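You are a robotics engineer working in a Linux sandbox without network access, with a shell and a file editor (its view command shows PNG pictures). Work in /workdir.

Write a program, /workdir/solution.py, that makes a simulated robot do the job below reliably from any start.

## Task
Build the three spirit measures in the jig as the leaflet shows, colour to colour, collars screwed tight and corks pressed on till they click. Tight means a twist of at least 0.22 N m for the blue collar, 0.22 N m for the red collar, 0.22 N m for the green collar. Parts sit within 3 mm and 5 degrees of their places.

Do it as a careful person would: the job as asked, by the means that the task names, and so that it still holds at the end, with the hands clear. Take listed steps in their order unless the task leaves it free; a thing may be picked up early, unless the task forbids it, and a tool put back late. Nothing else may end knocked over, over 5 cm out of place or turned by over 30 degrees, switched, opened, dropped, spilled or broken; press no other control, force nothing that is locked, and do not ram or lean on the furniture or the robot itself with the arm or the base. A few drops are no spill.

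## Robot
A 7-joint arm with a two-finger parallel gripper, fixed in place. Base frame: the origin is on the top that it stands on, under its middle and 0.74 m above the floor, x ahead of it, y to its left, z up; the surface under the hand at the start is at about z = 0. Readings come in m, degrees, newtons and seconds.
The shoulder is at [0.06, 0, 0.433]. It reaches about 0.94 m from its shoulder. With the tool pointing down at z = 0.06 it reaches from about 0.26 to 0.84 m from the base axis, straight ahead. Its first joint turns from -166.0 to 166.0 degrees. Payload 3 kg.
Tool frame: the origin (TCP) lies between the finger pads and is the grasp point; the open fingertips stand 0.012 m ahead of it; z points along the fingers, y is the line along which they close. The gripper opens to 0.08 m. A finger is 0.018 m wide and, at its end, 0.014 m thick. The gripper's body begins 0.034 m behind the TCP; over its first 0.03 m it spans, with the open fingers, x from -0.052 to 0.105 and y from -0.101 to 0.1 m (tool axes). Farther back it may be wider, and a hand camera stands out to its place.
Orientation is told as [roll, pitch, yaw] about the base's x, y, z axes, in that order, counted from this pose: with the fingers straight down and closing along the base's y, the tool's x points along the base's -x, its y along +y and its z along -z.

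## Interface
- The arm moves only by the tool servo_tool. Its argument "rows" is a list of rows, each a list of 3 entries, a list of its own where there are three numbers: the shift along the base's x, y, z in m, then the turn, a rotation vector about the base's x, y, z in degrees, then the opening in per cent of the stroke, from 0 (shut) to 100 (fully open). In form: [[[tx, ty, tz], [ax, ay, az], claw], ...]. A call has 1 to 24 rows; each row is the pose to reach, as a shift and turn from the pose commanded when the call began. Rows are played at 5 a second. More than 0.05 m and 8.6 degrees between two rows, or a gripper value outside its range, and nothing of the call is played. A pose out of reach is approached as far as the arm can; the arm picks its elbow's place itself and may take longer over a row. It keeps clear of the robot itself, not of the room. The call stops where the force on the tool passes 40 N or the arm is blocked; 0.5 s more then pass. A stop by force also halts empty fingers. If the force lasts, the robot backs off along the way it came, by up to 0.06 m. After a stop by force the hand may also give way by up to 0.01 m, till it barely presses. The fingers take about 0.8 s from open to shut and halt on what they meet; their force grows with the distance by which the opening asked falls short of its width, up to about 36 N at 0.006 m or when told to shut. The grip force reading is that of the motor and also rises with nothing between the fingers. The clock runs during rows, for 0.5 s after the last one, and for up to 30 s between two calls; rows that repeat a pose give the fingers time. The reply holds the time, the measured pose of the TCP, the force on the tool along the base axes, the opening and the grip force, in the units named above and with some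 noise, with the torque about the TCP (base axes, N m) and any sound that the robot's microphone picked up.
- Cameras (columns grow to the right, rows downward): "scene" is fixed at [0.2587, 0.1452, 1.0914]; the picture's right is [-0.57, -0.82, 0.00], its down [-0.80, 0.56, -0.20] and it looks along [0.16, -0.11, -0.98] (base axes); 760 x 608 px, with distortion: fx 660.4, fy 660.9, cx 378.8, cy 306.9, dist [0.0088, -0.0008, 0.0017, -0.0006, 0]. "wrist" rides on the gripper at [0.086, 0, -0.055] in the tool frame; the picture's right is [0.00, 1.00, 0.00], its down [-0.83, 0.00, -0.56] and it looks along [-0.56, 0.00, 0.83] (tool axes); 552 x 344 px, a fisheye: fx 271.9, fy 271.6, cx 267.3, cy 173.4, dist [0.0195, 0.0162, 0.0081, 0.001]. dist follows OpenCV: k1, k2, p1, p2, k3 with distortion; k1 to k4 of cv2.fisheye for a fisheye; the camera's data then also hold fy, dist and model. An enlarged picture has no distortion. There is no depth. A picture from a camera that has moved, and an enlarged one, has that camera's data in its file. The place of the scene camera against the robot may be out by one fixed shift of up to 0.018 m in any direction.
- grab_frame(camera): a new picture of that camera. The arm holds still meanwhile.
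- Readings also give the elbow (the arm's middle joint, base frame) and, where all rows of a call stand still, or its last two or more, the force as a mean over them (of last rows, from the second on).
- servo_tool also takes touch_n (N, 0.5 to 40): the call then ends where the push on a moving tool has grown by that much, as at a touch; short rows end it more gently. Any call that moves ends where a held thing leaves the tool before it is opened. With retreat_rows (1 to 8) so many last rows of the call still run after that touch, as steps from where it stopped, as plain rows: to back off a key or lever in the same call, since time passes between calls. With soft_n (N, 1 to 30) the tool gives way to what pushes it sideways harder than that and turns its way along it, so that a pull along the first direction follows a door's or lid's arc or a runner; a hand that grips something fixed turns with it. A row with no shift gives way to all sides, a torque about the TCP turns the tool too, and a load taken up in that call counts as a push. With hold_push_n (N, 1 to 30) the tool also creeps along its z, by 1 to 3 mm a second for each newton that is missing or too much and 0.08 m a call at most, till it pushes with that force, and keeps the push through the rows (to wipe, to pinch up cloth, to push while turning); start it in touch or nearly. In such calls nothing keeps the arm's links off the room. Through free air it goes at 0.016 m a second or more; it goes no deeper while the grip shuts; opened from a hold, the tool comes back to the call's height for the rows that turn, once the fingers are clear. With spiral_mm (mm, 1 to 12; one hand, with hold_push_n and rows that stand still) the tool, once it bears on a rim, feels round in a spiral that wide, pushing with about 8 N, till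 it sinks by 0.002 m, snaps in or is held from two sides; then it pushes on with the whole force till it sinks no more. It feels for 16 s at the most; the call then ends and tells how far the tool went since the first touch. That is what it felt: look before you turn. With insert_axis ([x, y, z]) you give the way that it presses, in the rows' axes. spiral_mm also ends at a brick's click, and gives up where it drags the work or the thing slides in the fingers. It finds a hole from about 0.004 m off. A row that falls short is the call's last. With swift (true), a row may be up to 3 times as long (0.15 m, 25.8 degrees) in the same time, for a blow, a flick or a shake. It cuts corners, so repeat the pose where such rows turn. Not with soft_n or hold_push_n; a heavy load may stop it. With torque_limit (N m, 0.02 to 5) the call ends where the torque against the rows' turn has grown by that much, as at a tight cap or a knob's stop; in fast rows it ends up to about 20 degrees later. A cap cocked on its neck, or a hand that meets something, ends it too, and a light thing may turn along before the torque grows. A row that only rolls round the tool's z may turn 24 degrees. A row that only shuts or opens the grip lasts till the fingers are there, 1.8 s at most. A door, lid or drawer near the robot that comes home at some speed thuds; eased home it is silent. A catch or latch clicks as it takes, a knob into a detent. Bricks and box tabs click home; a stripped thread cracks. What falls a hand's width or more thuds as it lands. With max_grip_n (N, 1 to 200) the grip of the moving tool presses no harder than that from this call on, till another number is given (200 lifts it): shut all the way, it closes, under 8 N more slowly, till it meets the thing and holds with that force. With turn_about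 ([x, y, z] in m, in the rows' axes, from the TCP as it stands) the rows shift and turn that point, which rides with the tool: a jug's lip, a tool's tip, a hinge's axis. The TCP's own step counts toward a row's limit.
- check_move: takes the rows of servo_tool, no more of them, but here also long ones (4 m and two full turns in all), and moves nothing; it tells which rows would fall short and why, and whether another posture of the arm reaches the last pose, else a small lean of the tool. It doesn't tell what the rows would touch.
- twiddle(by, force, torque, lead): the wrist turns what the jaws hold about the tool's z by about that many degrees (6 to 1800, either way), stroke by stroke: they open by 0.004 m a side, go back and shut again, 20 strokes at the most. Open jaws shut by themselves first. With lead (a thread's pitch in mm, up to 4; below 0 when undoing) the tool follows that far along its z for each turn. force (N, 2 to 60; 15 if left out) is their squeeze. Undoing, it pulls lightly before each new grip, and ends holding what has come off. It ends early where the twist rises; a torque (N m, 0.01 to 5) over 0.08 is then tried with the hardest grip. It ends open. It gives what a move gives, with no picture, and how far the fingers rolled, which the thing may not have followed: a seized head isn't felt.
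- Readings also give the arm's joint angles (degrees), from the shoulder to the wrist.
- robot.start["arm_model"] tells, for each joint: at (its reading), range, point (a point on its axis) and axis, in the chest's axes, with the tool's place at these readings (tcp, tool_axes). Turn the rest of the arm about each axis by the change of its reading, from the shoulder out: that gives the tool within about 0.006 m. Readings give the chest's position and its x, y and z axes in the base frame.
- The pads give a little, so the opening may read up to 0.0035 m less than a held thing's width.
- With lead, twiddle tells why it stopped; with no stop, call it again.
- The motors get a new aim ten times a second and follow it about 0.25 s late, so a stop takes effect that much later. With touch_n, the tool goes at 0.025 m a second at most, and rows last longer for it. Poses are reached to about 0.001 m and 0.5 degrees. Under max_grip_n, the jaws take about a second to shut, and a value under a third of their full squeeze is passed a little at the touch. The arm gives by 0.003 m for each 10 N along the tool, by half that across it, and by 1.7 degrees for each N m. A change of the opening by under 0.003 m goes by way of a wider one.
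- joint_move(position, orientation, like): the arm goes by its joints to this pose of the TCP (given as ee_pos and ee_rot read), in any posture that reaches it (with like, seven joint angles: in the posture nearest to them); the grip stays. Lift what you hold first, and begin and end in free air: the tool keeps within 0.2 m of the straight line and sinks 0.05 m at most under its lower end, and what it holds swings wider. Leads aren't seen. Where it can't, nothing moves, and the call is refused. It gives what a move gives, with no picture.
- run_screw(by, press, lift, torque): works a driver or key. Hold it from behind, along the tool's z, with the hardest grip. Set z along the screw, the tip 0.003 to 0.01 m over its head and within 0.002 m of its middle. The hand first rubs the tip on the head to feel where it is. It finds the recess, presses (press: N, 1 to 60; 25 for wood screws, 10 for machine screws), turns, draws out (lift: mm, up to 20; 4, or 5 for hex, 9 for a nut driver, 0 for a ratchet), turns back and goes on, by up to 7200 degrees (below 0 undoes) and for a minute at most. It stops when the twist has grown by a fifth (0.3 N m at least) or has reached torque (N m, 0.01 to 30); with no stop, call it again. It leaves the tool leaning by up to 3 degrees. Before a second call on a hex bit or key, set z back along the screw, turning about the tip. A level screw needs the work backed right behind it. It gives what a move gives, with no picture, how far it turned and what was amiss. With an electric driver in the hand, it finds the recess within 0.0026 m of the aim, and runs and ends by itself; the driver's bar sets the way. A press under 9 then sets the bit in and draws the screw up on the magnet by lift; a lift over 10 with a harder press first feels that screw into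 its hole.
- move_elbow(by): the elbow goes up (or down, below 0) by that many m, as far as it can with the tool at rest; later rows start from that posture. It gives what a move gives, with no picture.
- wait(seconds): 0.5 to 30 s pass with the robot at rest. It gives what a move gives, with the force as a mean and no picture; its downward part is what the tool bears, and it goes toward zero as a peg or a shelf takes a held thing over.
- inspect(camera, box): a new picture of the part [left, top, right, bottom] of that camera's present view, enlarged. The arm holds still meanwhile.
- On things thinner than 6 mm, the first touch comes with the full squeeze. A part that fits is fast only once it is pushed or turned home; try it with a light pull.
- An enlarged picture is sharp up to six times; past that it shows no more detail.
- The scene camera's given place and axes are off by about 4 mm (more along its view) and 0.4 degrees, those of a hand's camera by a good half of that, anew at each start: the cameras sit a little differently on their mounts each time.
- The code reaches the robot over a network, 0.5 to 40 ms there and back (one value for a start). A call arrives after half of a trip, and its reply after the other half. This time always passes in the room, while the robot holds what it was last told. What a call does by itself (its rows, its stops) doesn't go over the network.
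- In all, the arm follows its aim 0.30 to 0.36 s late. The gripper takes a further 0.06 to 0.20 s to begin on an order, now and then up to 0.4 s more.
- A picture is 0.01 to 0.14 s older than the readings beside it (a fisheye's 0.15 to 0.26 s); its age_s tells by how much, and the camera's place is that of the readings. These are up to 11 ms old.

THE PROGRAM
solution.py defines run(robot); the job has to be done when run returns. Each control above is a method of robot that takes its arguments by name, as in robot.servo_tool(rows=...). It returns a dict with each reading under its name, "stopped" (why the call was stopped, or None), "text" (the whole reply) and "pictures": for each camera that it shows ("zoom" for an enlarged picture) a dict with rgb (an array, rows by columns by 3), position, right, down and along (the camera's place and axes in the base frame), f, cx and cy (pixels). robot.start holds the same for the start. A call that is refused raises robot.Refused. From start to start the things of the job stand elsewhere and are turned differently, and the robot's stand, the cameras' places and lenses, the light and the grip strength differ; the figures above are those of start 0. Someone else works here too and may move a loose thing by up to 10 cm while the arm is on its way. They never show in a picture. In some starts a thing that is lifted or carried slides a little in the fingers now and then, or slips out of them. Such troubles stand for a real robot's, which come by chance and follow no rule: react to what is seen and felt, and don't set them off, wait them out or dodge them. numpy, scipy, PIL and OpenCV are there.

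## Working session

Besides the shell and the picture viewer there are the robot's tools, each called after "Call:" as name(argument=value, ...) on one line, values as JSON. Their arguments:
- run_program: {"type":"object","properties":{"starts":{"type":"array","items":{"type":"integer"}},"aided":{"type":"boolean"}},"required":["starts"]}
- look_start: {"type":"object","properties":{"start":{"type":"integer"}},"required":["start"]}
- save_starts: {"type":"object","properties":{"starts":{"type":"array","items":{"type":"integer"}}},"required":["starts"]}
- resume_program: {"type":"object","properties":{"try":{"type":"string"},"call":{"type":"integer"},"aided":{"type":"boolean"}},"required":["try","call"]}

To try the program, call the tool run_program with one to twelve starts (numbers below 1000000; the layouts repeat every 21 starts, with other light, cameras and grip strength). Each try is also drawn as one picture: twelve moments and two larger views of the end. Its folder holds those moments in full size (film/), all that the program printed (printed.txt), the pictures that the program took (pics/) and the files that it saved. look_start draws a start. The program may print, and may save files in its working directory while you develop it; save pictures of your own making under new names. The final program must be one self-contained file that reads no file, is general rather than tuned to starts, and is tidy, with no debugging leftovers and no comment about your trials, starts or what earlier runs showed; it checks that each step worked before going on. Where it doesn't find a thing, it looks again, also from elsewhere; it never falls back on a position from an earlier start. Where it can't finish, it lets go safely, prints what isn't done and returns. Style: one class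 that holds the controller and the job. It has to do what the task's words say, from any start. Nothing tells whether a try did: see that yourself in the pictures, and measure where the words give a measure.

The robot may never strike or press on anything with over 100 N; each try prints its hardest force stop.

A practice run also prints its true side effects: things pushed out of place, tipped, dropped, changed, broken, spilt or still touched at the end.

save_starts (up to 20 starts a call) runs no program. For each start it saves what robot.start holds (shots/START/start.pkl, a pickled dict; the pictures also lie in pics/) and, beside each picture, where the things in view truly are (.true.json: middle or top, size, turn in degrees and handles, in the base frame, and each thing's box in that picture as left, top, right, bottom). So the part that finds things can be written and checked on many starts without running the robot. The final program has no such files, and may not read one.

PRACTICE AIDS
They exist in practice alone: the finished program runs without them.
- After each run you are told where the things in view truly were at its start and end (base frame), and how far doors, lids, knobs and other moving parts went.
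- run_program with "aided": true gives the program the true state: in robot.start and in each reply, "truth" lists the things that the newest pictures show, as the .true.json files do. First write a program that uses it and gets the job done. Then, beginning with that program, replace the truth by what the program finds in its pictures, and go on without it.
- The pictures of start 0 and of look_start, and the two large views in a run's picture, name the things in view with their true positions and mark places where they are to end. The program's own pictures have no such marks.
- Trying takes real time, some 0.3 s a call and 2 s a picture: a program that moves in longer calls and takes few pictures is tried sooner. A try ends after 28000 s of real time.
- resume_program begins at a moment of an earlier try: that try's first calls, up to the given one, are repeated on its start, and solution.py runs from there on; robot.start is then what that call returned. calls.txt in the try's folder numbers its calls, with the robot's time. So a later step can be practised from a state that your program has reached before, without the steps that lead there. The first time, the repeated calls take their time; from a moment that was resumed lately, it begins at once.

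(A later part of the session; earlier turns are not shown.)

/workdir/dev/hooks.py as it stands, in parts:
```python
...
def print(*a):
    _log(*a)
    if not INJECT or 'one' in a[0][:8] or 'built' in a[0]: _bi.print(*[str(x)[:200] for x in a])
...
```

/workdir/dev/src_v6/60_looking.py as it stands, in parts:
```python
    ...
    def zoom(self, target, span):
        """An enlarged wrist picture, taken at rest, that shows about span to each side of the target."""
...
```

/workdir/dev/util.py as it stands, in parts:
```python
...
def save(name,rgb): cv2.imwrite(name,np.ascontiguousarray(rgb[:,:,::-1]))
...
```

```bash
cd /workdir/dev/src; cat 70_job*
```

```text
    # ------------------------------------------------------------ picking up

    def parts_for(self, kind, colour):
        """The loose parts of that kind and colour, handiest first; the table is searched again if none is known."""
        for searched in (False, True):
            parts = [part for part in self.loose if part.sure and part.kind == kind and part.colour in (None, colour)]
            if parts:
                return sorted(parts, key=lambda part: level_distance(part.p, self.jig.p) - part.studied)
            if not searched:
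                self.loose = [part for part in self.loose if part.kind != kind or not part.sure]
                self.count_fallen(self.survey(self.random.permutation([0, 15, 30])))
        raise RuntimeError(f"no {kind} was found")

    def grasp_option(self, part, R, cramped):
        """The way down onto a part with the tool in these axes, and the load that it gives.

        In a cramped place the hand comes in aslant, the way that its fingers point, and takes a shorter hold.
        """
        kind, skin = KINDS[part.kind], skin_of(part)
        skew = abs(R[:, Y] @ part.R[:, Z])
        height = kind.grip if skew < ASKEW or part.kind == "body" else kind.centre
        back = 7 * MM * UP if level_distance(part.p, SHOULDER) < FAR_OUT else -9 * MM * R[:, Z]
        p = part.p + (height * MM + SPACER_RISE * (part.shape is TALL_BODY)) * part.R[:, Z] + back
        foot = max(skin[:, Z].min(), 0)
        p[Z] = max(p[Z], foot + (12 * abs(R[Z, Z]) + 9 * abs(R[Z, X]) + 1.5) * MM)
        p -= cramped * min(5 * MM, part.shape.height / 3) * R[:, Z]
        way_out = UP - cramped * 0.4 * unit(R[:, Z] * [1, 1, 0])
        stems = [skin_of(body)[:, Z].max() for body in self.built() if level_distance(body.p, centre_of(part)) < 0.025]
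        rise = max(skin[:, Z].max() + 0.045 - p[Z], 0.06, max(stems, default=0) + 0.02 - foot)
        load = held(part, p, R)
        x, y, z = skin_of(load).T
        span = 2 * abs(y[np.hypot(x, z) < 0.025]).max()
        opening = min(span + 17 * MM, FULL_OPENING)
        fits = gap_to_boxes(skin_of(load), hand_boxes(opening)).min() > 2 * MM
        return Record(path=[(p + share * rise * way_out, R) for share in (1, 0.5, 0.2, 0)], opening=opening, load=load,
                      span=span, fits=fits and not (cramped and stems), cramped=cramped,
                      cost=lean(-R) / 10 + 25 * skew + cramped)

    def grasp_options(self, part, tilt, cramped=False):
        yaws = heading(part.R[:, Z]) + np.arange(0, 360, 6)
        options = (self.grasp_option(part, tool_axes(yaw, tilt), cramped) for yaw in yaws)
        return (option for option in options if option.fits)

    def grasps(self, part, colour):
        """The ways to take a part, best first; it counts how well the part can then be put in place or set down."""
        standing = abs(part.R[Z, Z]) > 0.99
        ranked = []
        for tilt in GRASP_TILTS + CRAMPED_TILTS:
            cramped, onward = tilt in CRAMPED_TILTS, None
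            if cramped and any(option.gap > 6 * MM for option in ranked):
                break
            for option in self.rank(self.grasp_options(part, tilt, cramped), [part])[:None if standing else 5]:
                if onward is None or part.kind == "body" or not standing:
                    ways = self.placements(option.load, colour)
                    onward = ways[0].cost if ways else 25 + uprightings(option.load)[0].cost
                ranked.append(changed(option, cost=option.cost + onward))
            if min((option.cost for option in ranked), default=np.inf) < 4 + abs(tilt) / 10:
                break
        return by_cost(ranked)

    def hemmed_in(self):
        """The small parts that the hand could hardly take once the measures stand in the jig."""
        self.fixtures.append(placed(FINISHED_MEASURES, self.jig.p, self.jig.R))
        parts = [part for part in self.loose if part.sure and part.kind != "body" and not any(
            way.gap > 6 * MM for tilt in GRASP_TILTS for option in self.grasp_options(part, tilt)
            for way in self.rank([option], self.loose))]
        self.fixtures.pop()
        return parts

    def crowding(self, part):
        """The loose parts that may be in the way of taking this one, nearest first."""
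        near = [other for other in self.loose if other is not part and other.sure
                and level_distance(centre_of(other), centre_of(part)) < 0.06 + other.shape.height]
        return sorted(near, key=lambda other: level_distance(other.p, part.p))

    def sight_part(self, part):
        """A standing part as a close picture shows it."""
        view = self.zoom(part.p + UP * min(part.shape.height, 0.1) / 2, 0.04 + part.shape.height / 4)
        others = self.neighbours(part)
        seen = recognise([view], part.p, 0.014, others)
        fit = fit_pose([view], seen, [2 * MM, 2 * MM, 0, 0, 0, 3 * (seen.kind == "body")], 8, others=others)
        if name_of(seen) != name_of(part) or seen.score < 0.35 or fit.support < 0.35:
            raise RuntimeError(f"the {part.kind} was not seen at its place")
        return fit

    def fetch(self, parts, colour=None):
        """Takes one of the parts for the measure of a colour, or only to move it; tells if any could be reached."""
        for part in parts:
            way = self.go_to_best(self.grasps(part, colour))
            if way is not None:
                self.set_opening(way.opening)
                self.pick_up(part, way.path[0][1], way.cramped, colour)
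                return True
        return False

    def pick_up(self, part, R, cramped, colour):
        self.forget(part)
        self.stray = changed(part, bound_for=colour)
        part = changed(part if part.studied else self.sight_part(part), bound_for=colour)
        way = self.grasp_option(part, R, cramped)
        (above, _), (p, _) = way.path[0], way.path[-1]
        if np.linalg.norm(above - self.p) > 3 * MM:
            self.move(above, R)
        self.move(p + UP * MM, R, touch_n=10)
        self.settle(p, R, 0.8 * MM)
        self.set_opening(0)
        if self.width < 0.45 * way.span:
            raise RuntimeError(f"the fingers missed the {part.kind}")
        self.stray, self.load = None, changed(squeezed(held(part, self.p, self.R)), least_width=0.65 * self.width)
        self.move(above, R)

    # ------------------------------------------------------------ putting in place

    def seat_of(self, kind, colour):
        """The part at its place in the measure of that colour."""
        if kind == "body":
            return make_part(kind, colour, self.on_table(0, SOCKET_Y[colour] * MM, JIG_FLOOR), self.jig.R)
        body = self.stacks[colour][0]
        height = KINDS[kind].seat * MM + SPACER_RISE * (colour == "red" and kind in ("collar", "cork"))
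        return make_part(kind, colour, body.p + height * body.R[:, Z], aligning(UP, body.R[:, Z]) @ self.jig.R)

    def placement(self, load, colour, yaw):
        """The way from above the measure down to the seat, or as far as the stem lets the hand go."""
        kind, seat = KINDS[load.kind], self.seat_of(load.kind, colour)
        R = seat.R @ spin(Z, yaw if load.kind == "body" else yaw - heading(load.R[Y])) @ load.R.T
        seated, axis, rise, fall = seat.p - R @ load.p, seat.R[:, Z], 0.06, 0
        for body in self.stacks[colour][:1]:
            tip = body.p + body.shape.height * axis
            rise = tip[Z] - seat.p[Z] + 0.02
            lifts = np.arange(0, rise, 0.5 * MM)
            stem = np.linspace(tip, tip - 0.07 * axis, 15) - seated - lifts[:, None, None] * axis
            fall = lifts[gap_to_boxes(stem @ R, [*HOUSING, *CAMERA]).min(axis=1) < 3 * MM].max(initial=0)
        return Record(path=[(seated + lift * axis, R) for lift in np.linspace(rise, fall, 4)], seated=seated, yaw=yaw,
                      fall=fall, opening=(kind.width + 12) * MM, cost=fall / (0.006 if kind.entry else 0.03))

    def placements(self, load, colour):
        """The ways to bring a load upright onto its seat, best first; none if it is held too far askew."""
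        if colour is None or abs(load.R[Y, Z]) > ASKEW or lean(-load.R) > 65:
            return []
        yaws = range(0, 360, 180 if load.kind == "body" else 10)
        ways = [self.placement(load, colour, yaw) for yaw in yaws]
        return self.rank([way for way in ways if load.kind != "seal" or way.fall < SEAL_FALL], self.stacks[colour])

    def measure_load(self, view):
        """Corrects the load's pose in the fingers, in case it has slid; tells whether it has slid far."""
        view = changed(view, eye=(view.eye - self.p) @ self.R, axes=self.R.T @ view.axes,
                       hand=(ORIGIN, UPRIGHT, self.width))
        before = self.load
        fit = fit_pose([view], before, [2 * MM, 0.5 * MM, 2 * MM, 1, 3, 3 if before.kind == "body" else 0.5], 25)
        if fit.support < (0.5 if before.shape.clear else 0.68):
            slides = (0, 0.016, 0.032) if before.kind == "body" else (0,)
            guesses = [changed(before, p=before.p - slide * before.R[:, Z]) for slide in slides]
            fit = best_supported([fit] + [search_pose([view], guess, 30, (9 * MM, 0, 9 * MM)) for guess in guesses])
        if fit.support < 0.35:
            raise RuntimeError(f"the {fit.kind} was not made out in the fingers")
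        self.load = fit
        return np.linalg.norm(fit.p - before.p) > 8 * MM or np.linalg.norm(turn_between(before.R, fit.R)) > 5

    def measure_body(self, view, colour):
        """Corrects the pose of a body, which has some play in its socket; tells whether it is there."""
        stack = self.stacks[colour]
        others = self.neighbours(stack[0]) + ([self.carried()] if self.load else [])
        fit = fit_pose([view], stack[0], [0.7 * MM, 0.7 * MM, 0, 0.4, 0.4, 1], 8, others=others)
        if fit.support > 0.42:
            stack[0] = fit
        return stack[0] is fit

    def lower(self, way):
        """Lets the load down, trying a little to each side if it catches on a rim; tells whether it got to its seat."""
        kind = KINDS[self.load.kind]
        (above, R), (low, _) = way.path[0], way.path[-1]
        axis = unit(above - way.seated)
        entry = above - 0.016 * axis if kind.entry is None else way.seated + max((kind.entry + 3) * MM, way.fall) * axis
        overshoot, push = (5 * MM, 18) if self.load.kind == "cork" else (2 * MM * (way.fall == 0), 5)
        around = spin(Z, FEELING_BEARINGS + 30 * self.load.tries)[:, :, X] * (1 + self.load.tries) * 0.4 * MM
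        for offset in [ORIGIN, *around] if kind.entry else [ORIGIN]:
            if self.servo(entry + offset, R, touch_n=8):
                break
            self.settle(entry + offset, R, 0.5 * MM)
            if (entry - low)[Z] > MM:
                self.servo(low + offset - overshoot * axis, R, 5 * MM, touch_n=push)
            if (self.p - low)[Z] < (kind.proud + 3) * MM:
                return True
        return False

    def deliver(self):
        """Carries the load to its measure and lets it down onto its seat, or else sets it down to take it anew."""
        name, colour = self.load.kind, self.load.bound_for
        self.load.tries += 1
        way = self.go_to_best(self.placements(self.load, colour)) if self.load.tries <= 3 else None
        if way is None:
            return self.set_down()
        view = self.zoom(centre_of(self.carried()), 0.075) if name == "body" else self.zoom(self.p - 0.055 * UP, 0.065)
        if self.measure_load(view):
            return self.deliver()
        if name != "body" and not self.measure_body(view, colour):
            return self.retrace(colour)
        way = self.placement(self.load, colour, way.yaw)
        if not self.lower(way):
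            self.move(*way.path[0])
            raise RuntimeError(f"the {name} caught on its way down")
        self.let_go()
        self.move(*way.path[0])
        self.note_if_seated(self.glance_at(self.seat_of(name, colour)), colour)

    def set_down(self):
        """Stands the load on a free spot of the table, as nearly upright as the hand allows."""
        spots = self.table_spots()
        merit = np.minimum(self.room_at(spots), 0.13) - 0.3 * abs(level_distance(spots, SHOULDER) - 0.45)
        merit -= 0.1 * level_distance(spots, self.p)
        options = []
        for pose in uprightings(self.load)[:3]:
            for spot in spots[np.argsort(-merit)[:6]]:
                for yaw in range(0, 360, 30):
                    p, R = spot + pose.height * UP, tool_axes(yaw, pose.tilt)
                    options.append(changed(pose, path=[(p + 0.06 * UP, R), (p, R)], opening=FULL_OPENING))
        way = self.go_to_best(self.rank(options))
        if way is None:
            raise RuntimeError(f"there is no room to set the {self.load.kind} down")
        (above, R), (p, _) = way.path
        self.servo(p, R, touch_n=3)
        self.let_go()
        self.set_opening(self.width + 20 * MM)
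        self.move(above, R)

    # ------------------------------------------------------------ checking and fastening

    def fit_on_seat(self, views, seat):
        doubt = [MM, MM, 2 * MM, 2, 2, 3] if seat.kind == "body" else [0.7 * MM, 0.7 * MM, 3 * MM, 4, 4, 0]
        return fit_pose(views, seat, doubt, 16, others=self.neighbours(seat))

    def glance_at(self, seat):
        """The part on a seat as a picture from the present pose shows it."""
        return self.fit_on_seat([self.zoom(centre_of(seat), 0.03 + seat.shape.height / 3)], seat)

    def note_if_seated(self, fit, colour):
        """Takes the stray onto the stack if the fit shows it at its place."""
        seat = self.seat_of(fit.kind, colour)
        if fit.support > (CONVINCING if fit.shape.clear else 0.56) and sits_on(fit, seat, KINDS[fit.kind].proud * MM):
            self.stacks[colour].append(changed(seat, p=np.r_[fit.p[:Z], seat.p[Z]]) if fit.kind == "body" else seat)
            self.stray = None

    def search_measure(self, seat, colour):
        """Looks from several sides for the stray on its seat or hanging over it."""
        views = self.look_round(centre_of(seat) + 0.015 * UP, 0.2, 0.05 + seat.shape.height / 3, (50, 35))
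        guess, spread = changed(seat, p=seat.p + 0.012 * UP), 15 if seat.kind == "body" else 40
        play = max(seat.shape.profile[:, 0].min() - 2 * MM, 5 * MM)
        fit = search_pose(views, guess, spread, (play, play, 16 * MM), self.neighbours(seat))
        fit = best_supported([fit, self.fit_on_seat(views, seat)])
        self.note_if_seated(fit, colour)
        if self.stray and fit.support > CONVINCING:
            self.adopt(changed(fit, studied=True))

    def trace(self):
        """Finds the stray: at its measure, near its last place, or anywhere on the table."""
        kind, colour, spot = self.stray.kind, self.stray.bound_for, centre_of(self.stray) * [1, 1, 0]
        if colour and level_distance(spot, self.seat_of(kind, colour).p) < 0.05:
            self.search_measure(self.seat_of(kind, colour), colour)
        if kind in self.missing_kinds():
            self.count_fallen(self.look_round(spot, 0.42, 0.2, (15, 0, 30)), least_score=0.45)
        if kind in self.missing_kinds():
            self.count_fallen(self.survey(self.random.permutation([0, 15, 30])))
        if kind in self.missing_kinds():
            raise RuntimeError(f"the {kind} was not found again")
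        self.stray = None

    def retrace(self, colour):
        """Sets the load aside to look for the last part of a measure that doesn't stand as it should."""
        self.set_down()
        self.trace()
        self.stray = changed(self.stacks[colour].pop(), bound_for=colour)

    def holds_on(self, stack, p):
        """The ways straight down to a point of the top part of a stack, with the fingers round it; best first."""
        above = np.r_[p[:Z], max(skin_of(part)[:, Z].max() for part in stack) + 0.026]
        opening = (KINDS[stack[-1].kind].width + 12) * MM
        return self.rank([Record(path=[(above, tool_axes(yaw)), (p - 3 * MM * UP, tool_axes(yaw))], opening=opening,
                                 cost=0, yaw=yaw) for yaw in range(0, 360, 10)], stack)

    def tighten(self, colour):
        """Screws the collar down, with the longest strokes that there is room for, until the twist has twice risen."""
        stack = self.stacks[colour]
        p = stack[-1].p + 15 * MM * UP
        free = {pose.yaw: pose for pose in self.holds_on(stack, p) if pose.gap > 6 * MM}
        options = []
        for pose in free.values():
            stroke = next((angle for angle in range(0, 140, 10) if (pose.yaw - angle - 10) % 360 not in free), 140)
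            stroke = min(stroke, int(JOINT_HIGH[6] - pose.joints[6]))
            if stroke >= 30:
                options.append(changed(pose, cost=pose.cost + 200 / stroke, stroke=stroke))
        way = self.go_to_best(by_cost(options))
        if way is None:
            raise RuntimeError("there is no room to turn the collar")
        (above, R), tight = way.path[0], 0
        self.set_opening(way.opening)
        for _ in range(2200 // way.stroke):
            self.move(p, R)
            self.settle(p, R, 0.8 * MM)
            self.note(self.robot.twiddle(by=way.stroke, force=20, torque=COLLAR_TORQUE, lead=THREAD_PITCH))
            self.opening = self.width
            tight = tight + 1 if "rose to the torque" in self.reply["text"] else 0
            if tight == 2:
                return self.move(above)
        raise RuntimeError("the collar did not get tight")

    def press_cork(self, colour):
        """Takes hold of the cork again and presses it home."""
        stack = self.stacks[colour]
        p = stack[-1].p + 26 * MM * UP
        way = self.go_to_best(self.holds_on(stack, p))
        if way is None:
            raise RuntimeError("there is no room to press the cork")
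        above, R = way.path[0]
        self.set_opening(way.opening)
        self.move(p + 2 * MM * UP, R)
        self.settle(p + 2 * MM * UP, R, 0.8 * MM)
        self.set_opening(0)
        self.servo(p - 10 * MM * UP, R, 4 * MM, touch_n=25)
        self.set_opening(way.opening)
        self.servo(above + 6 * MM * UP, R)

    def fasten(self, colour):
        """Tightens a collar or presses a cork that hasn't clicked yet, and checks that it is then home."""
        part = self.stacks[colour][-1]
        if part.kind == "collar":
            self.tighten(colour)
            if not sits_on(self.glance_at(part), part):
                raise RuntimeError("the collar is not home")
        if part.kind == "cork" and not self.clicked:
            self.press_cork(colour)
            if not self.clicked:
                raise RuntimeError("the cork did not click")

    # ------------------------------------------------------------ the job

    def carry_on(self):
        if self.load:
            self.deliver()
        if self.stray:
            self.trace()

    def make_room(self):
        """Moves a part that the measures would hem in; tells whether there is none left to move."""
        if not (self.load or self.stray or self.fetch(self.hemmed_in())):
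            return True
        self.carry_on()
        return False

    def advance(self, kind, colour):
        """Takes a part on from wherever it is now; tells whether it is then in place and fast."""
        def in_place():
            return any(part.kind == kind for part in self.stacks[colour])

        if not (self.load or self.stray or in_place()):
            due = [name for name, colours in LEAFLET_STEPS if colour in colours][len(self.stacks[colour])]
            parts = self.parts_for(due, colour)
            if not (self.fetch(parts, colour) or self.fetch(self.crowding(parts[0]))):
                raise RuntimeError(f"there is no way to the {due}")
        self.carry_on()
        if in_place():
            self.fasten(colour)
        return in_place()

    def back_off(self, height=SAFE_HEIGHT):
        if self.load is None:
            self.set_opening(self.width + 10 * MM)
        if self.p[Z] < height:
            self.servo(np.r_[self.p[:Z], height])

    def persist(self, task, step):
        """Repeats a step until it tells that it is done, backing off after each setback, unless one keeps coming."""
        setbacks = []
        for _ in range(ATTEMPTS):
            try:
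                if setbacks:
                    self.back_off()
                if step():
                    return True
                setbacks = []
            except (RuntimeError, self.robot.Refused) as setback:
                print(f"{task}: {setback}")
                setbacks.append(str(setback))
                if setbacks.count(setbacks[-1]) == SAME_SETBACKS:
                    break
        return False

    def clear_hand(self):
        """Leaves the hand empty and away from the work."""
        if self.load:
            self.back_off()
            self.set_down()
        self.back_off(CLEAR_HEIGHT)
        self.stray = None
        return True

    def add_part(self, kind, colour):
        """Tells whether the part is then in place and fast; if not, the hand is emptied."""
        if kind == "body":
            self.persist("making room", self.make_room)
        self.clicked = False
        added = self.persist(f"{colour} {kind}", lambda: self.advance(kind, colour))
        if not added:
            self.persist("letting go", self.clear_hand)
        return added

    def run(self):
        """Follows the leaflet; a measure that fails a step in two rounds is left, and the others go on."""
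        going = set(COLOURS) if self.persist("taking stock", self.take_stock) else set()
        undone = []
        for kind, colours in LEAFLET_STEPS:
            waiting = [colour for colour in colours if colour in going]
            for _ in range(2):
                waiting = [colour for colour in waiting if not self.add_part(kind, colour)]
            going -= set(waiting)
            undone += [f"{colour} {kind}" for colour in colours if colour not in going]
        self.persist("letting go", self.clear_hand)
        print("Not done: " + ", ".join(undone) if undone else "The three measures are built.")


def run(robot):
    MeasureBuilder(robot).run()
```

Call:
run_program(starts=[42,44,45,49])

```text
start 42: the program ran to its end; ended at 1539 s after 821 calls; force stops 0; side effects: none; picture: runs/047_start42/film.png
truly, at the start (base frame, m): blue valve body middle [0.66, 0.263, 0.075], turned 61.0 degrees; seal ring middle [0.453, -0.079, 0.004], turned 134.0 degrees; plunger middle [0.832, 0.21, 0.013], turned 18.0 degrees; sight tube middle [0.273, -0.138, 0.022], turned -71.0 degrees; red valve body middle [0.614, 0.185, 0.082], turned -105.0 degrees; seal ring middle [0.563, 0.032, 0.004], turned 152.0 degrees; plunger middle [0.503, -0.003, 0.013], turned -3.0 degrees; sight tube middle [0.332, -0.256, 0.022], turned -150.0 degrees; spacer ring middle [0.171, -0.242, 0.011], turned 8.0 degrees; green valve body middle [0.697, 0.098, 0.075], turned 35.0 degrees; seal ring middle [0.486, 0.267, 0.004], turned 146.0 degrees; plunger middle [0.412, 0.194, 0.013], turned -152.0 degrees; sight tube middle [0.294, -0.326, 0.022], turned 22.0 degrees; blue collar middle [0.313, 0.169, 0.007], turned 29.0 degrees; blue cork middle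 [0.422, -0.171, 0.015], turned -133.0 degrees; red collar middle [0.532, -0.127, 0.007], turned 142.0 degrees
truly, at the end (base frame, m): blue valve body middle [0.467, 0.092, 0.083], turned 46.0 degrees; seal ring middle [0.468, 0.091, 0.071], turned 133.0 degrees; plunger middle [0.332, -0.043, 0.095], turned 58.0 degrees; sight tube middle [0.468, 0.092, 0.097], turned 164.0 degrees; red valve body middle [0.4, 0.025, 0.09], turned -134.0 degrees; seal ring middle [0.399, 0.025, 0.071], turned 72.0 degrees; plunger middle [0.467, 0.091, 0.095], turned 37.0 degrees; sight tube middle [0.4, 0.025, 0.097], turned -84.0 degrees; green valve body middle [0.332, -0.042, 0.083], turned 45.0 degrees; seal ring middle [0.332, -0.042, 0.071], turned 126.0 degrees; plunger middle [0.399, 0.024, 0.095], turned 165.0 degrees; sight tube middle [0.332, -0.043, 0.097], turned 64.0 degrees; blue collar middle [0.467, 0.092, 0.126], turned -19.0 degrees; blue cork middle [0.467, 0.092, 0.149], turned -71.0 degrees; red collar middle [0.4, 0.025, 0.141], turned 153.0 degrees; red cork middle [0.4, 0.025, 0.164], turned 45.0 degrees
red tube: the fingers missed the tube
The three measures are built.

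start 44: the program ran to its end; ended at 1798 s after 981 calls; force stops 0; side effects: none; picture: runs/047_start44/film.png
truly, at the start (base frame, m): blue valve body middle [0.556, 0.557, 0.075], turned -84.0 degrees; seal ring middle [0.404, 0.255, 0.004], turned -97.0 degrees; plunger middle [0.334, 0.408, 0.013], turned 42.0 degrees; sight tube middle [0.47, 0.304, 0.022], turned 156.0 degrees; red valve body middle [0.378, 0.667, 0.082], turned 180.0 degrees; seal ring middle [0.578, 0.646, 0.004], turned -175.0 degrees; plunger middle [0.224, 0.621, 0.013], turned 135.0 degrees; sight tube middle [0.33, -0.227, 0.022], turned 24.0 degrees; spacer ring middle [0.338, 0.332, 0.011], turned -71.0 degrees; green valve body middle [0.39, 0.564, 0.075], turned -50.0 degrees; seal ring middle [0.394, 0.48, 0.004], turned 19.0 degrees; plunger middle [0.155, 0.658, 0.013], turned -11.0 degrees; sight tube middle [0.47, 0.11, 0.022], turned -19.0 degrees; blue collar middle [0.299, -0.045, 0.007], turned 139.0 degrees; blue cork middle [0.29, 0.114, 0.015], turned 108.0 degrees; red collar middle [0.436, 0.021, 0.007], turned 71.0 degrees
truly, at the end (base frame, m): blue valve body middle [0.266, 0.395, 0.083], turned -89.0 degrees; seal ring middle [0.266, 0.395, 0.071], turned -4.0 degrees; plunger middle [0.266, 0.395, 0.095], turned 51.0 degrees; sight tube middle [0.265, 0.395, 0.097], turned -172.0 degrees; red valve body middle [0.265, 0.3, 0.09], turned -89.0 degrees; seal ring middle [0.265, 0.206, 0.071], turned -35.0 degrees; plunger middle [0.264, 0.3, 0.095], turned 114.0 degrees; sight tube middle [0.266, 0.205, 0.097], turned -60.0 degrees; spacer ring middle [0.265, 0.3, 0.123], turned -9.0 degrees; green valve body middle [0.265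, 0.205, 0.083], turned -90.0 degrees; seal ring middle [0.264, 0.3, 0.071], turned 49.0 degrees; plunger middle [0.265, 0.206, 0.095], turned 145.0 degrees; sight tube middle [0.265, 0.3, 0.097], turned 63.0 degrees; blue collar middle [0.266, 0.395, 0.126], turned -69.0 degrees; blue cork middle [0.266, 0.395, 0.149], turned -118.0 degrees; red collar middle [0.265, 0.3, 0.141], turned 102.0 degrees
blue body: the body is not in the fingers
green tube: the tube is not in the fingers
green cork: the cork is not in the fingers
The three measures are built.

start 45: the program ran to its end; ended at 1457 s after 804 calls; force stops 0; side effects: none; picture: runs/047_start45/film.png
truly, at the start (base frame, m): blue valve body middle [0.607, -0.042, 0.075], turned 97.0 degrees; seal ring middle [0.31, 0.121, 0.004], turned -86.0 degrees; plunger middle [0.509, -0.095, 0.013], turned -41.0 degrees; sight tube middle [0.19, -0.378, 0.022], turned -95.0 degrees; red valve body middle [0.853, 0.075, 0.082], turned 168.0 degrees; seal ring middle [0.629, 0.198, 0.004], turned -88.0 degrees; plunger middle [0.536, 0.048, 0.013], turned 5.0 degrees; sight tube middle [0.214, -0.225, 0.022], turned -6.0 degrees; spacer ring middle [0.311, -0.23, 0.011], turned 21.0 degrees; green valve body middle [0.703, 0.065, 0.075], turned 48.0 degrees; seal ring middle [0.373, 0.254, 0.004], turned -155.0 degrees; plunger middle [0.487, 0.293, 0.013], turned -142.0 degrees; sight tube middle [0.394, -0.173, 0.022], turned -41.0 degrees; blue collar middle [0.43, -0.117, 0.007], turned -62.0 degrees; blue cork middle [0.396, -0.266, 0.015], turned 177.0 degrees; red collar middle [0.278, -0.145, 0.007], turned -1.0 degrees
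truly, at the end (base frame, m): blue valve body middle [0.467, 0.092, 0.083], turned 46.0 degrees; seal ring middle [0.468, 0.092, 0.071], turned -113.0 degrees; plunger middle [0.401, 0.024, 0.095], turned -17.0 degrees; sight tube middle [0.333, -0.043, 0.097], turned -71.0 degrees; red valve body middle [0.4, 0.024, 0.09], turned 46.0 degrees; seal ring middle [0.332, -0.043, 0.071], turned -72.0 degrees; plunger middle [0.467, 0.091, 0.095], turned -13.0 degrees; sight tube middle [0.399, 0.024, 0.097], turned 6.0 degrees; spacer ring middle [0.4, 0.024, 0.123], turned 55.0 degrees; green valve body middle [0.333, -0.043, 0.083], turned -136.0 degrees; seal ring middle [0.4, 0.025, 0.071], turned 83.0 degrees; plunger middle [0.333, -0.043, 0.095], turned -9.0 degrees; sight tube middle [0.468, 0.092, 0.097], turned -33.0 degrees; blue collar middle [0.467, 0.092, 0.126], turned -21.0 degrees; blue cork middle [0.467, 0.092, 0.149], turned -105.0 degrees; red collar middle [0.4, 0.024, 0.141], turned -56.0 degrees
The three measures are built.

start 49: the program ran to its end; ended at 1544 s after 841 calls; force stops 0; side effects: none; picture: runs/047_start49/film.png
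truly, at the start (base frame, m): blue valve body middle [0.322, 0.171, 0.075], turned -146.0 degrees; seal ring middle [0.544, 0.219, 0.004], turned 4.0 degrees; plunger middle [0.512, 0.022, 0.013], turned 93.0 degrees; sight tube middle [0.221, 0.037, 0.022], turned -167.0 degrees; red valve body middle [0.542, 0.354, 0.082], turned 165.0 degrees; seal ring middle [0.625, 0.016, 0.004], turned -50.0 degrees; plunger middle [0.634, 0.227, 0.013], turned -78.0 degrees; sight tube middle [0.233, -0.213, 0.022], turned -158.0 degrees; spacer ring middle [0.381, -0.154, 0.011], turned 105.0 degrees; green valve body middle [0.485, -0.124, 0.075], turned -172.0 degrees; seal ring middle [0.811, 0.067, 0.004], turned -109.0 degrees; plunger middle [0.778, -0.02, 0.013], turned -32.0 degrees; sight tube middle [0.338, -0.309, 0.022], turned -63.0 degrees; blue collar middle [0.134, -0.304, 0.007], turned 10.0 degrees; blue cork middle [0.268, -0.335, 0.015], turned 37.0 degrees; red collar middle [0.13, -0.197, 0.007], turned -125.0 degrees
truly, at the end (base frame, m): blue valve body middle [0.396, 0.022, 0.083], turned 46.0 degrees; seal ring middle [0.328, -0.046, 0.071], turned -144.0 degrees; plunger middle [0.396, 0.022, 0.095], turned 135.0 degrees; sight tube middle [0.396, 0.021, 0.097], turned 109.0 degrees; red valve body middle [0.328, -0.046, 0.09], turned 46.0 degrees; seal ring middle [0.396, 0.021, 0.071], turned -132.0 degrees; plunger middle [0.329, -0.045, 0.095], turned -138.0 degrees; sight tube middle [0.328, -0.045, 0.097], turned -114.0 degrees; spacer ring middle [0.328, -0.045, 0.123], turned -155.0 degrees; green valve body middle [0.262, -0.113, 0.083], turned -134.0 degrees; seal ring middle [0.262, -0.113, 0.071], turned 67.0 degrees; plunger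 middle [0.262, -0.113, 0.095], turned 113.0 degrees; sight tube middle [0.262, -0.114, 0.097], turned -163.0 degrees; blue collar middle [0.396, 0.022, 0.126], turned -53.0 degrees; blue cork middle [0.396, 0.022, 0.149], turned 112.0 degrees; red collar middle [0.328, -0.046, 0.141], turned -41.0 degrees
The three measures are built.
```

```bash
cd /workdir/dev; cat ends.py; python ends.py ../runs/047_start42 ../runs/047_start44 ../runs/047_start45 ../runs/047_start49; ls ../runs/047_start42 ../runs/047_start42/film
```

```text
import sys,glob
from PIL import Image
runs=sys.argv[1:]; W=Image.new('RGB',(1040,400*len(runs)))
for i,r in enumerate(runs):
    d=glob.glob(f'/workdir/runs/{r}')[0]
    W.paste(Image.open(d+'/film.png').crop((640,600,1280,1000)),(0,400*i))
    z=sorted(glob.glob(d+'/pics/*zoom.png'),key=lambda f:int(f.split('/')[-1].split('_')[0]))[-1]
    W.paste(Image.open(z).resize((400,400)),(640,400*i))
W.save('/tmp/a.png')
../runs/047_start42:
calls.txt
film
film.png
pics
printed.txt
solution.py

../runs/047_start42/film:
00_0s.png
01_44s.png
02_104s.png
03_143s.png
04_230s.png
05_354s.png
06_537s.png
07_698s.png
08_867s.png
09_1026s.png
10_1284s.png
11_1539s.png
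```

```bash
cd /workdir/dev; python ends.py 047_start42 047_start44 047_start45 047_start49; ls -la /tmp/a.png
```

```text
-rw-r--r-- 1 agent agent 1726425 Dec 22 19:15 /tmp/a.png
```

View /tmp/a.png

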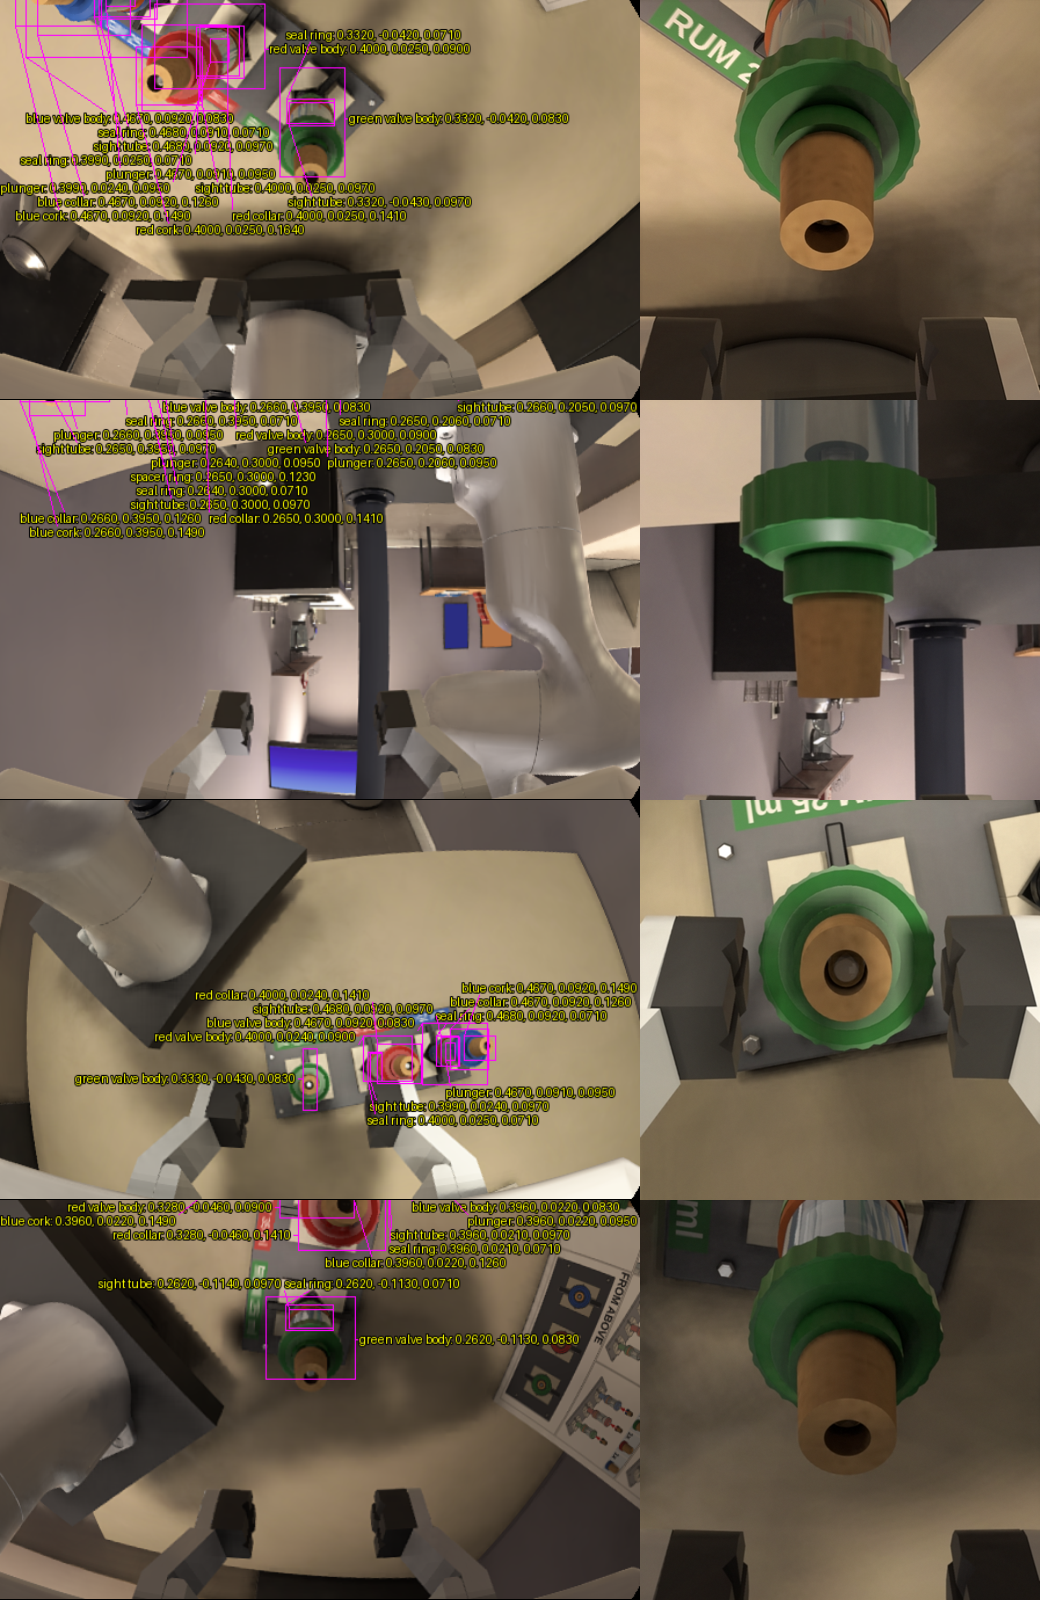

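```bash
cd /workdir/runs; python - <<'E'
from PIL import Image
import glob
W=Image.new('RGB',(1500,1600))
for i,r in enumerate(['047_start42','047_start44','047_start45','047_start49']):
    im=Image.open(sorted(glob.glob(r+'/film/*.png'))[-1]); print(im.size)
    W.paste(im.resize((500,400)),(0,400*i))
    z=sorted(glob.glob(r+'/pics/*zoom.png'),key=lambda f:int(f.split('/')[-1].split('_')[0]))
    for j,f in enumerate(z[-13:-3] if r!='047_start44' else z[-20:-10]):
        W.paste(Image.open(f).resize((200,200)),(500+200*(j%5),400*i+200*(j//5)))
W.save('/tmp/b.png')
E
```

```text
(640, 400)
(640, 400)
(640, 400)
(640, 400)
```

View /tmp/b.png

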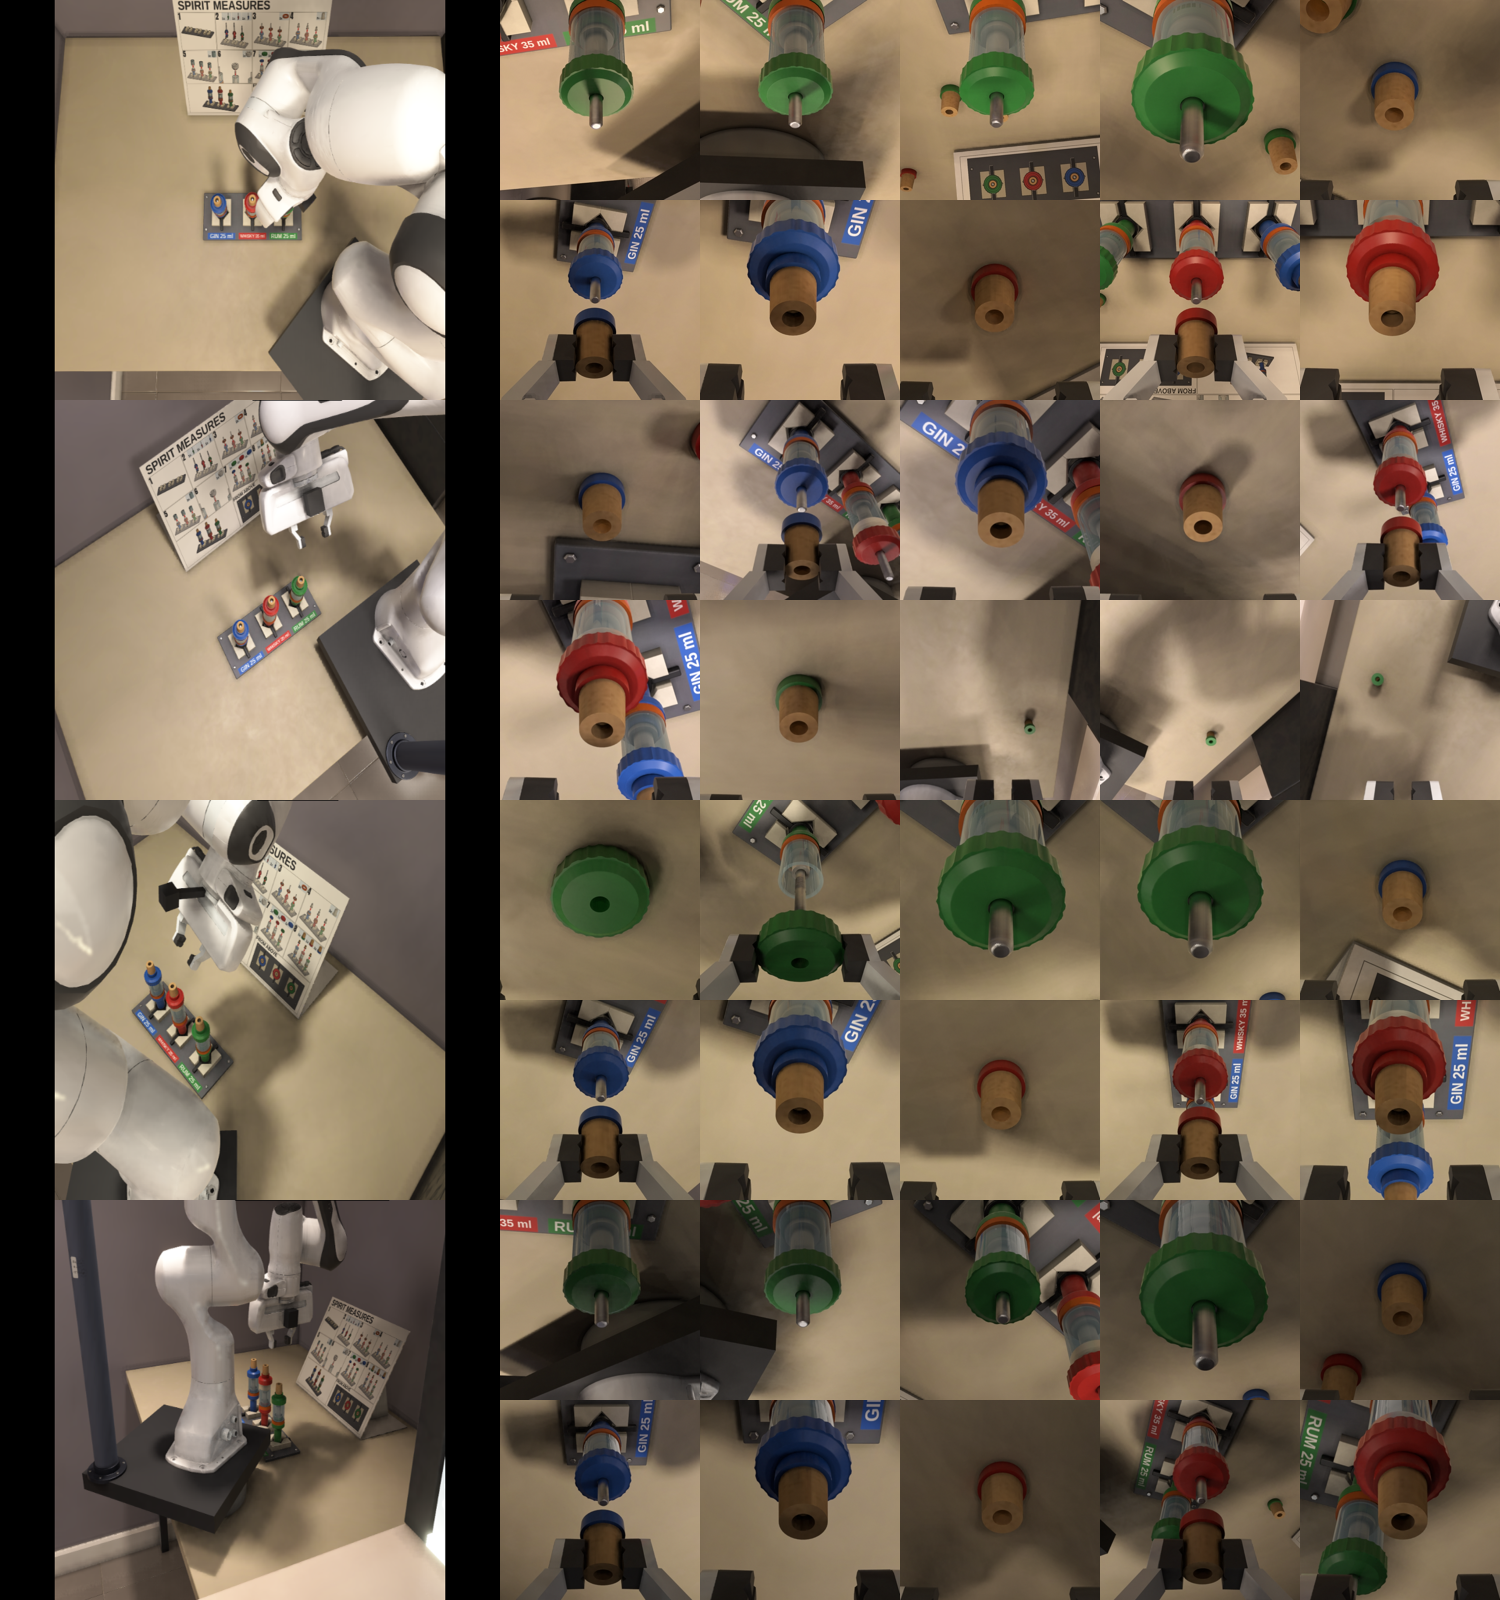

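```bash
cd /workdir/runs; python - <<'E'
from PIL import Image
import glob
r='047_start42'
z=sorted(glob.glob(r+'/pics/*zoom.png'),key=lambda f:int(f.split('/')[-1].split('_')[0]))
W=Image.new('RGB',(1500,900))
for j,f in enumerate(z[-29:-14]):
    W.paste(Image.open(f).resize((300,300)),(300*(j%5),300*(j//5)))
W.save('/tmp/c.png')
E
```

```text
(no output)
```

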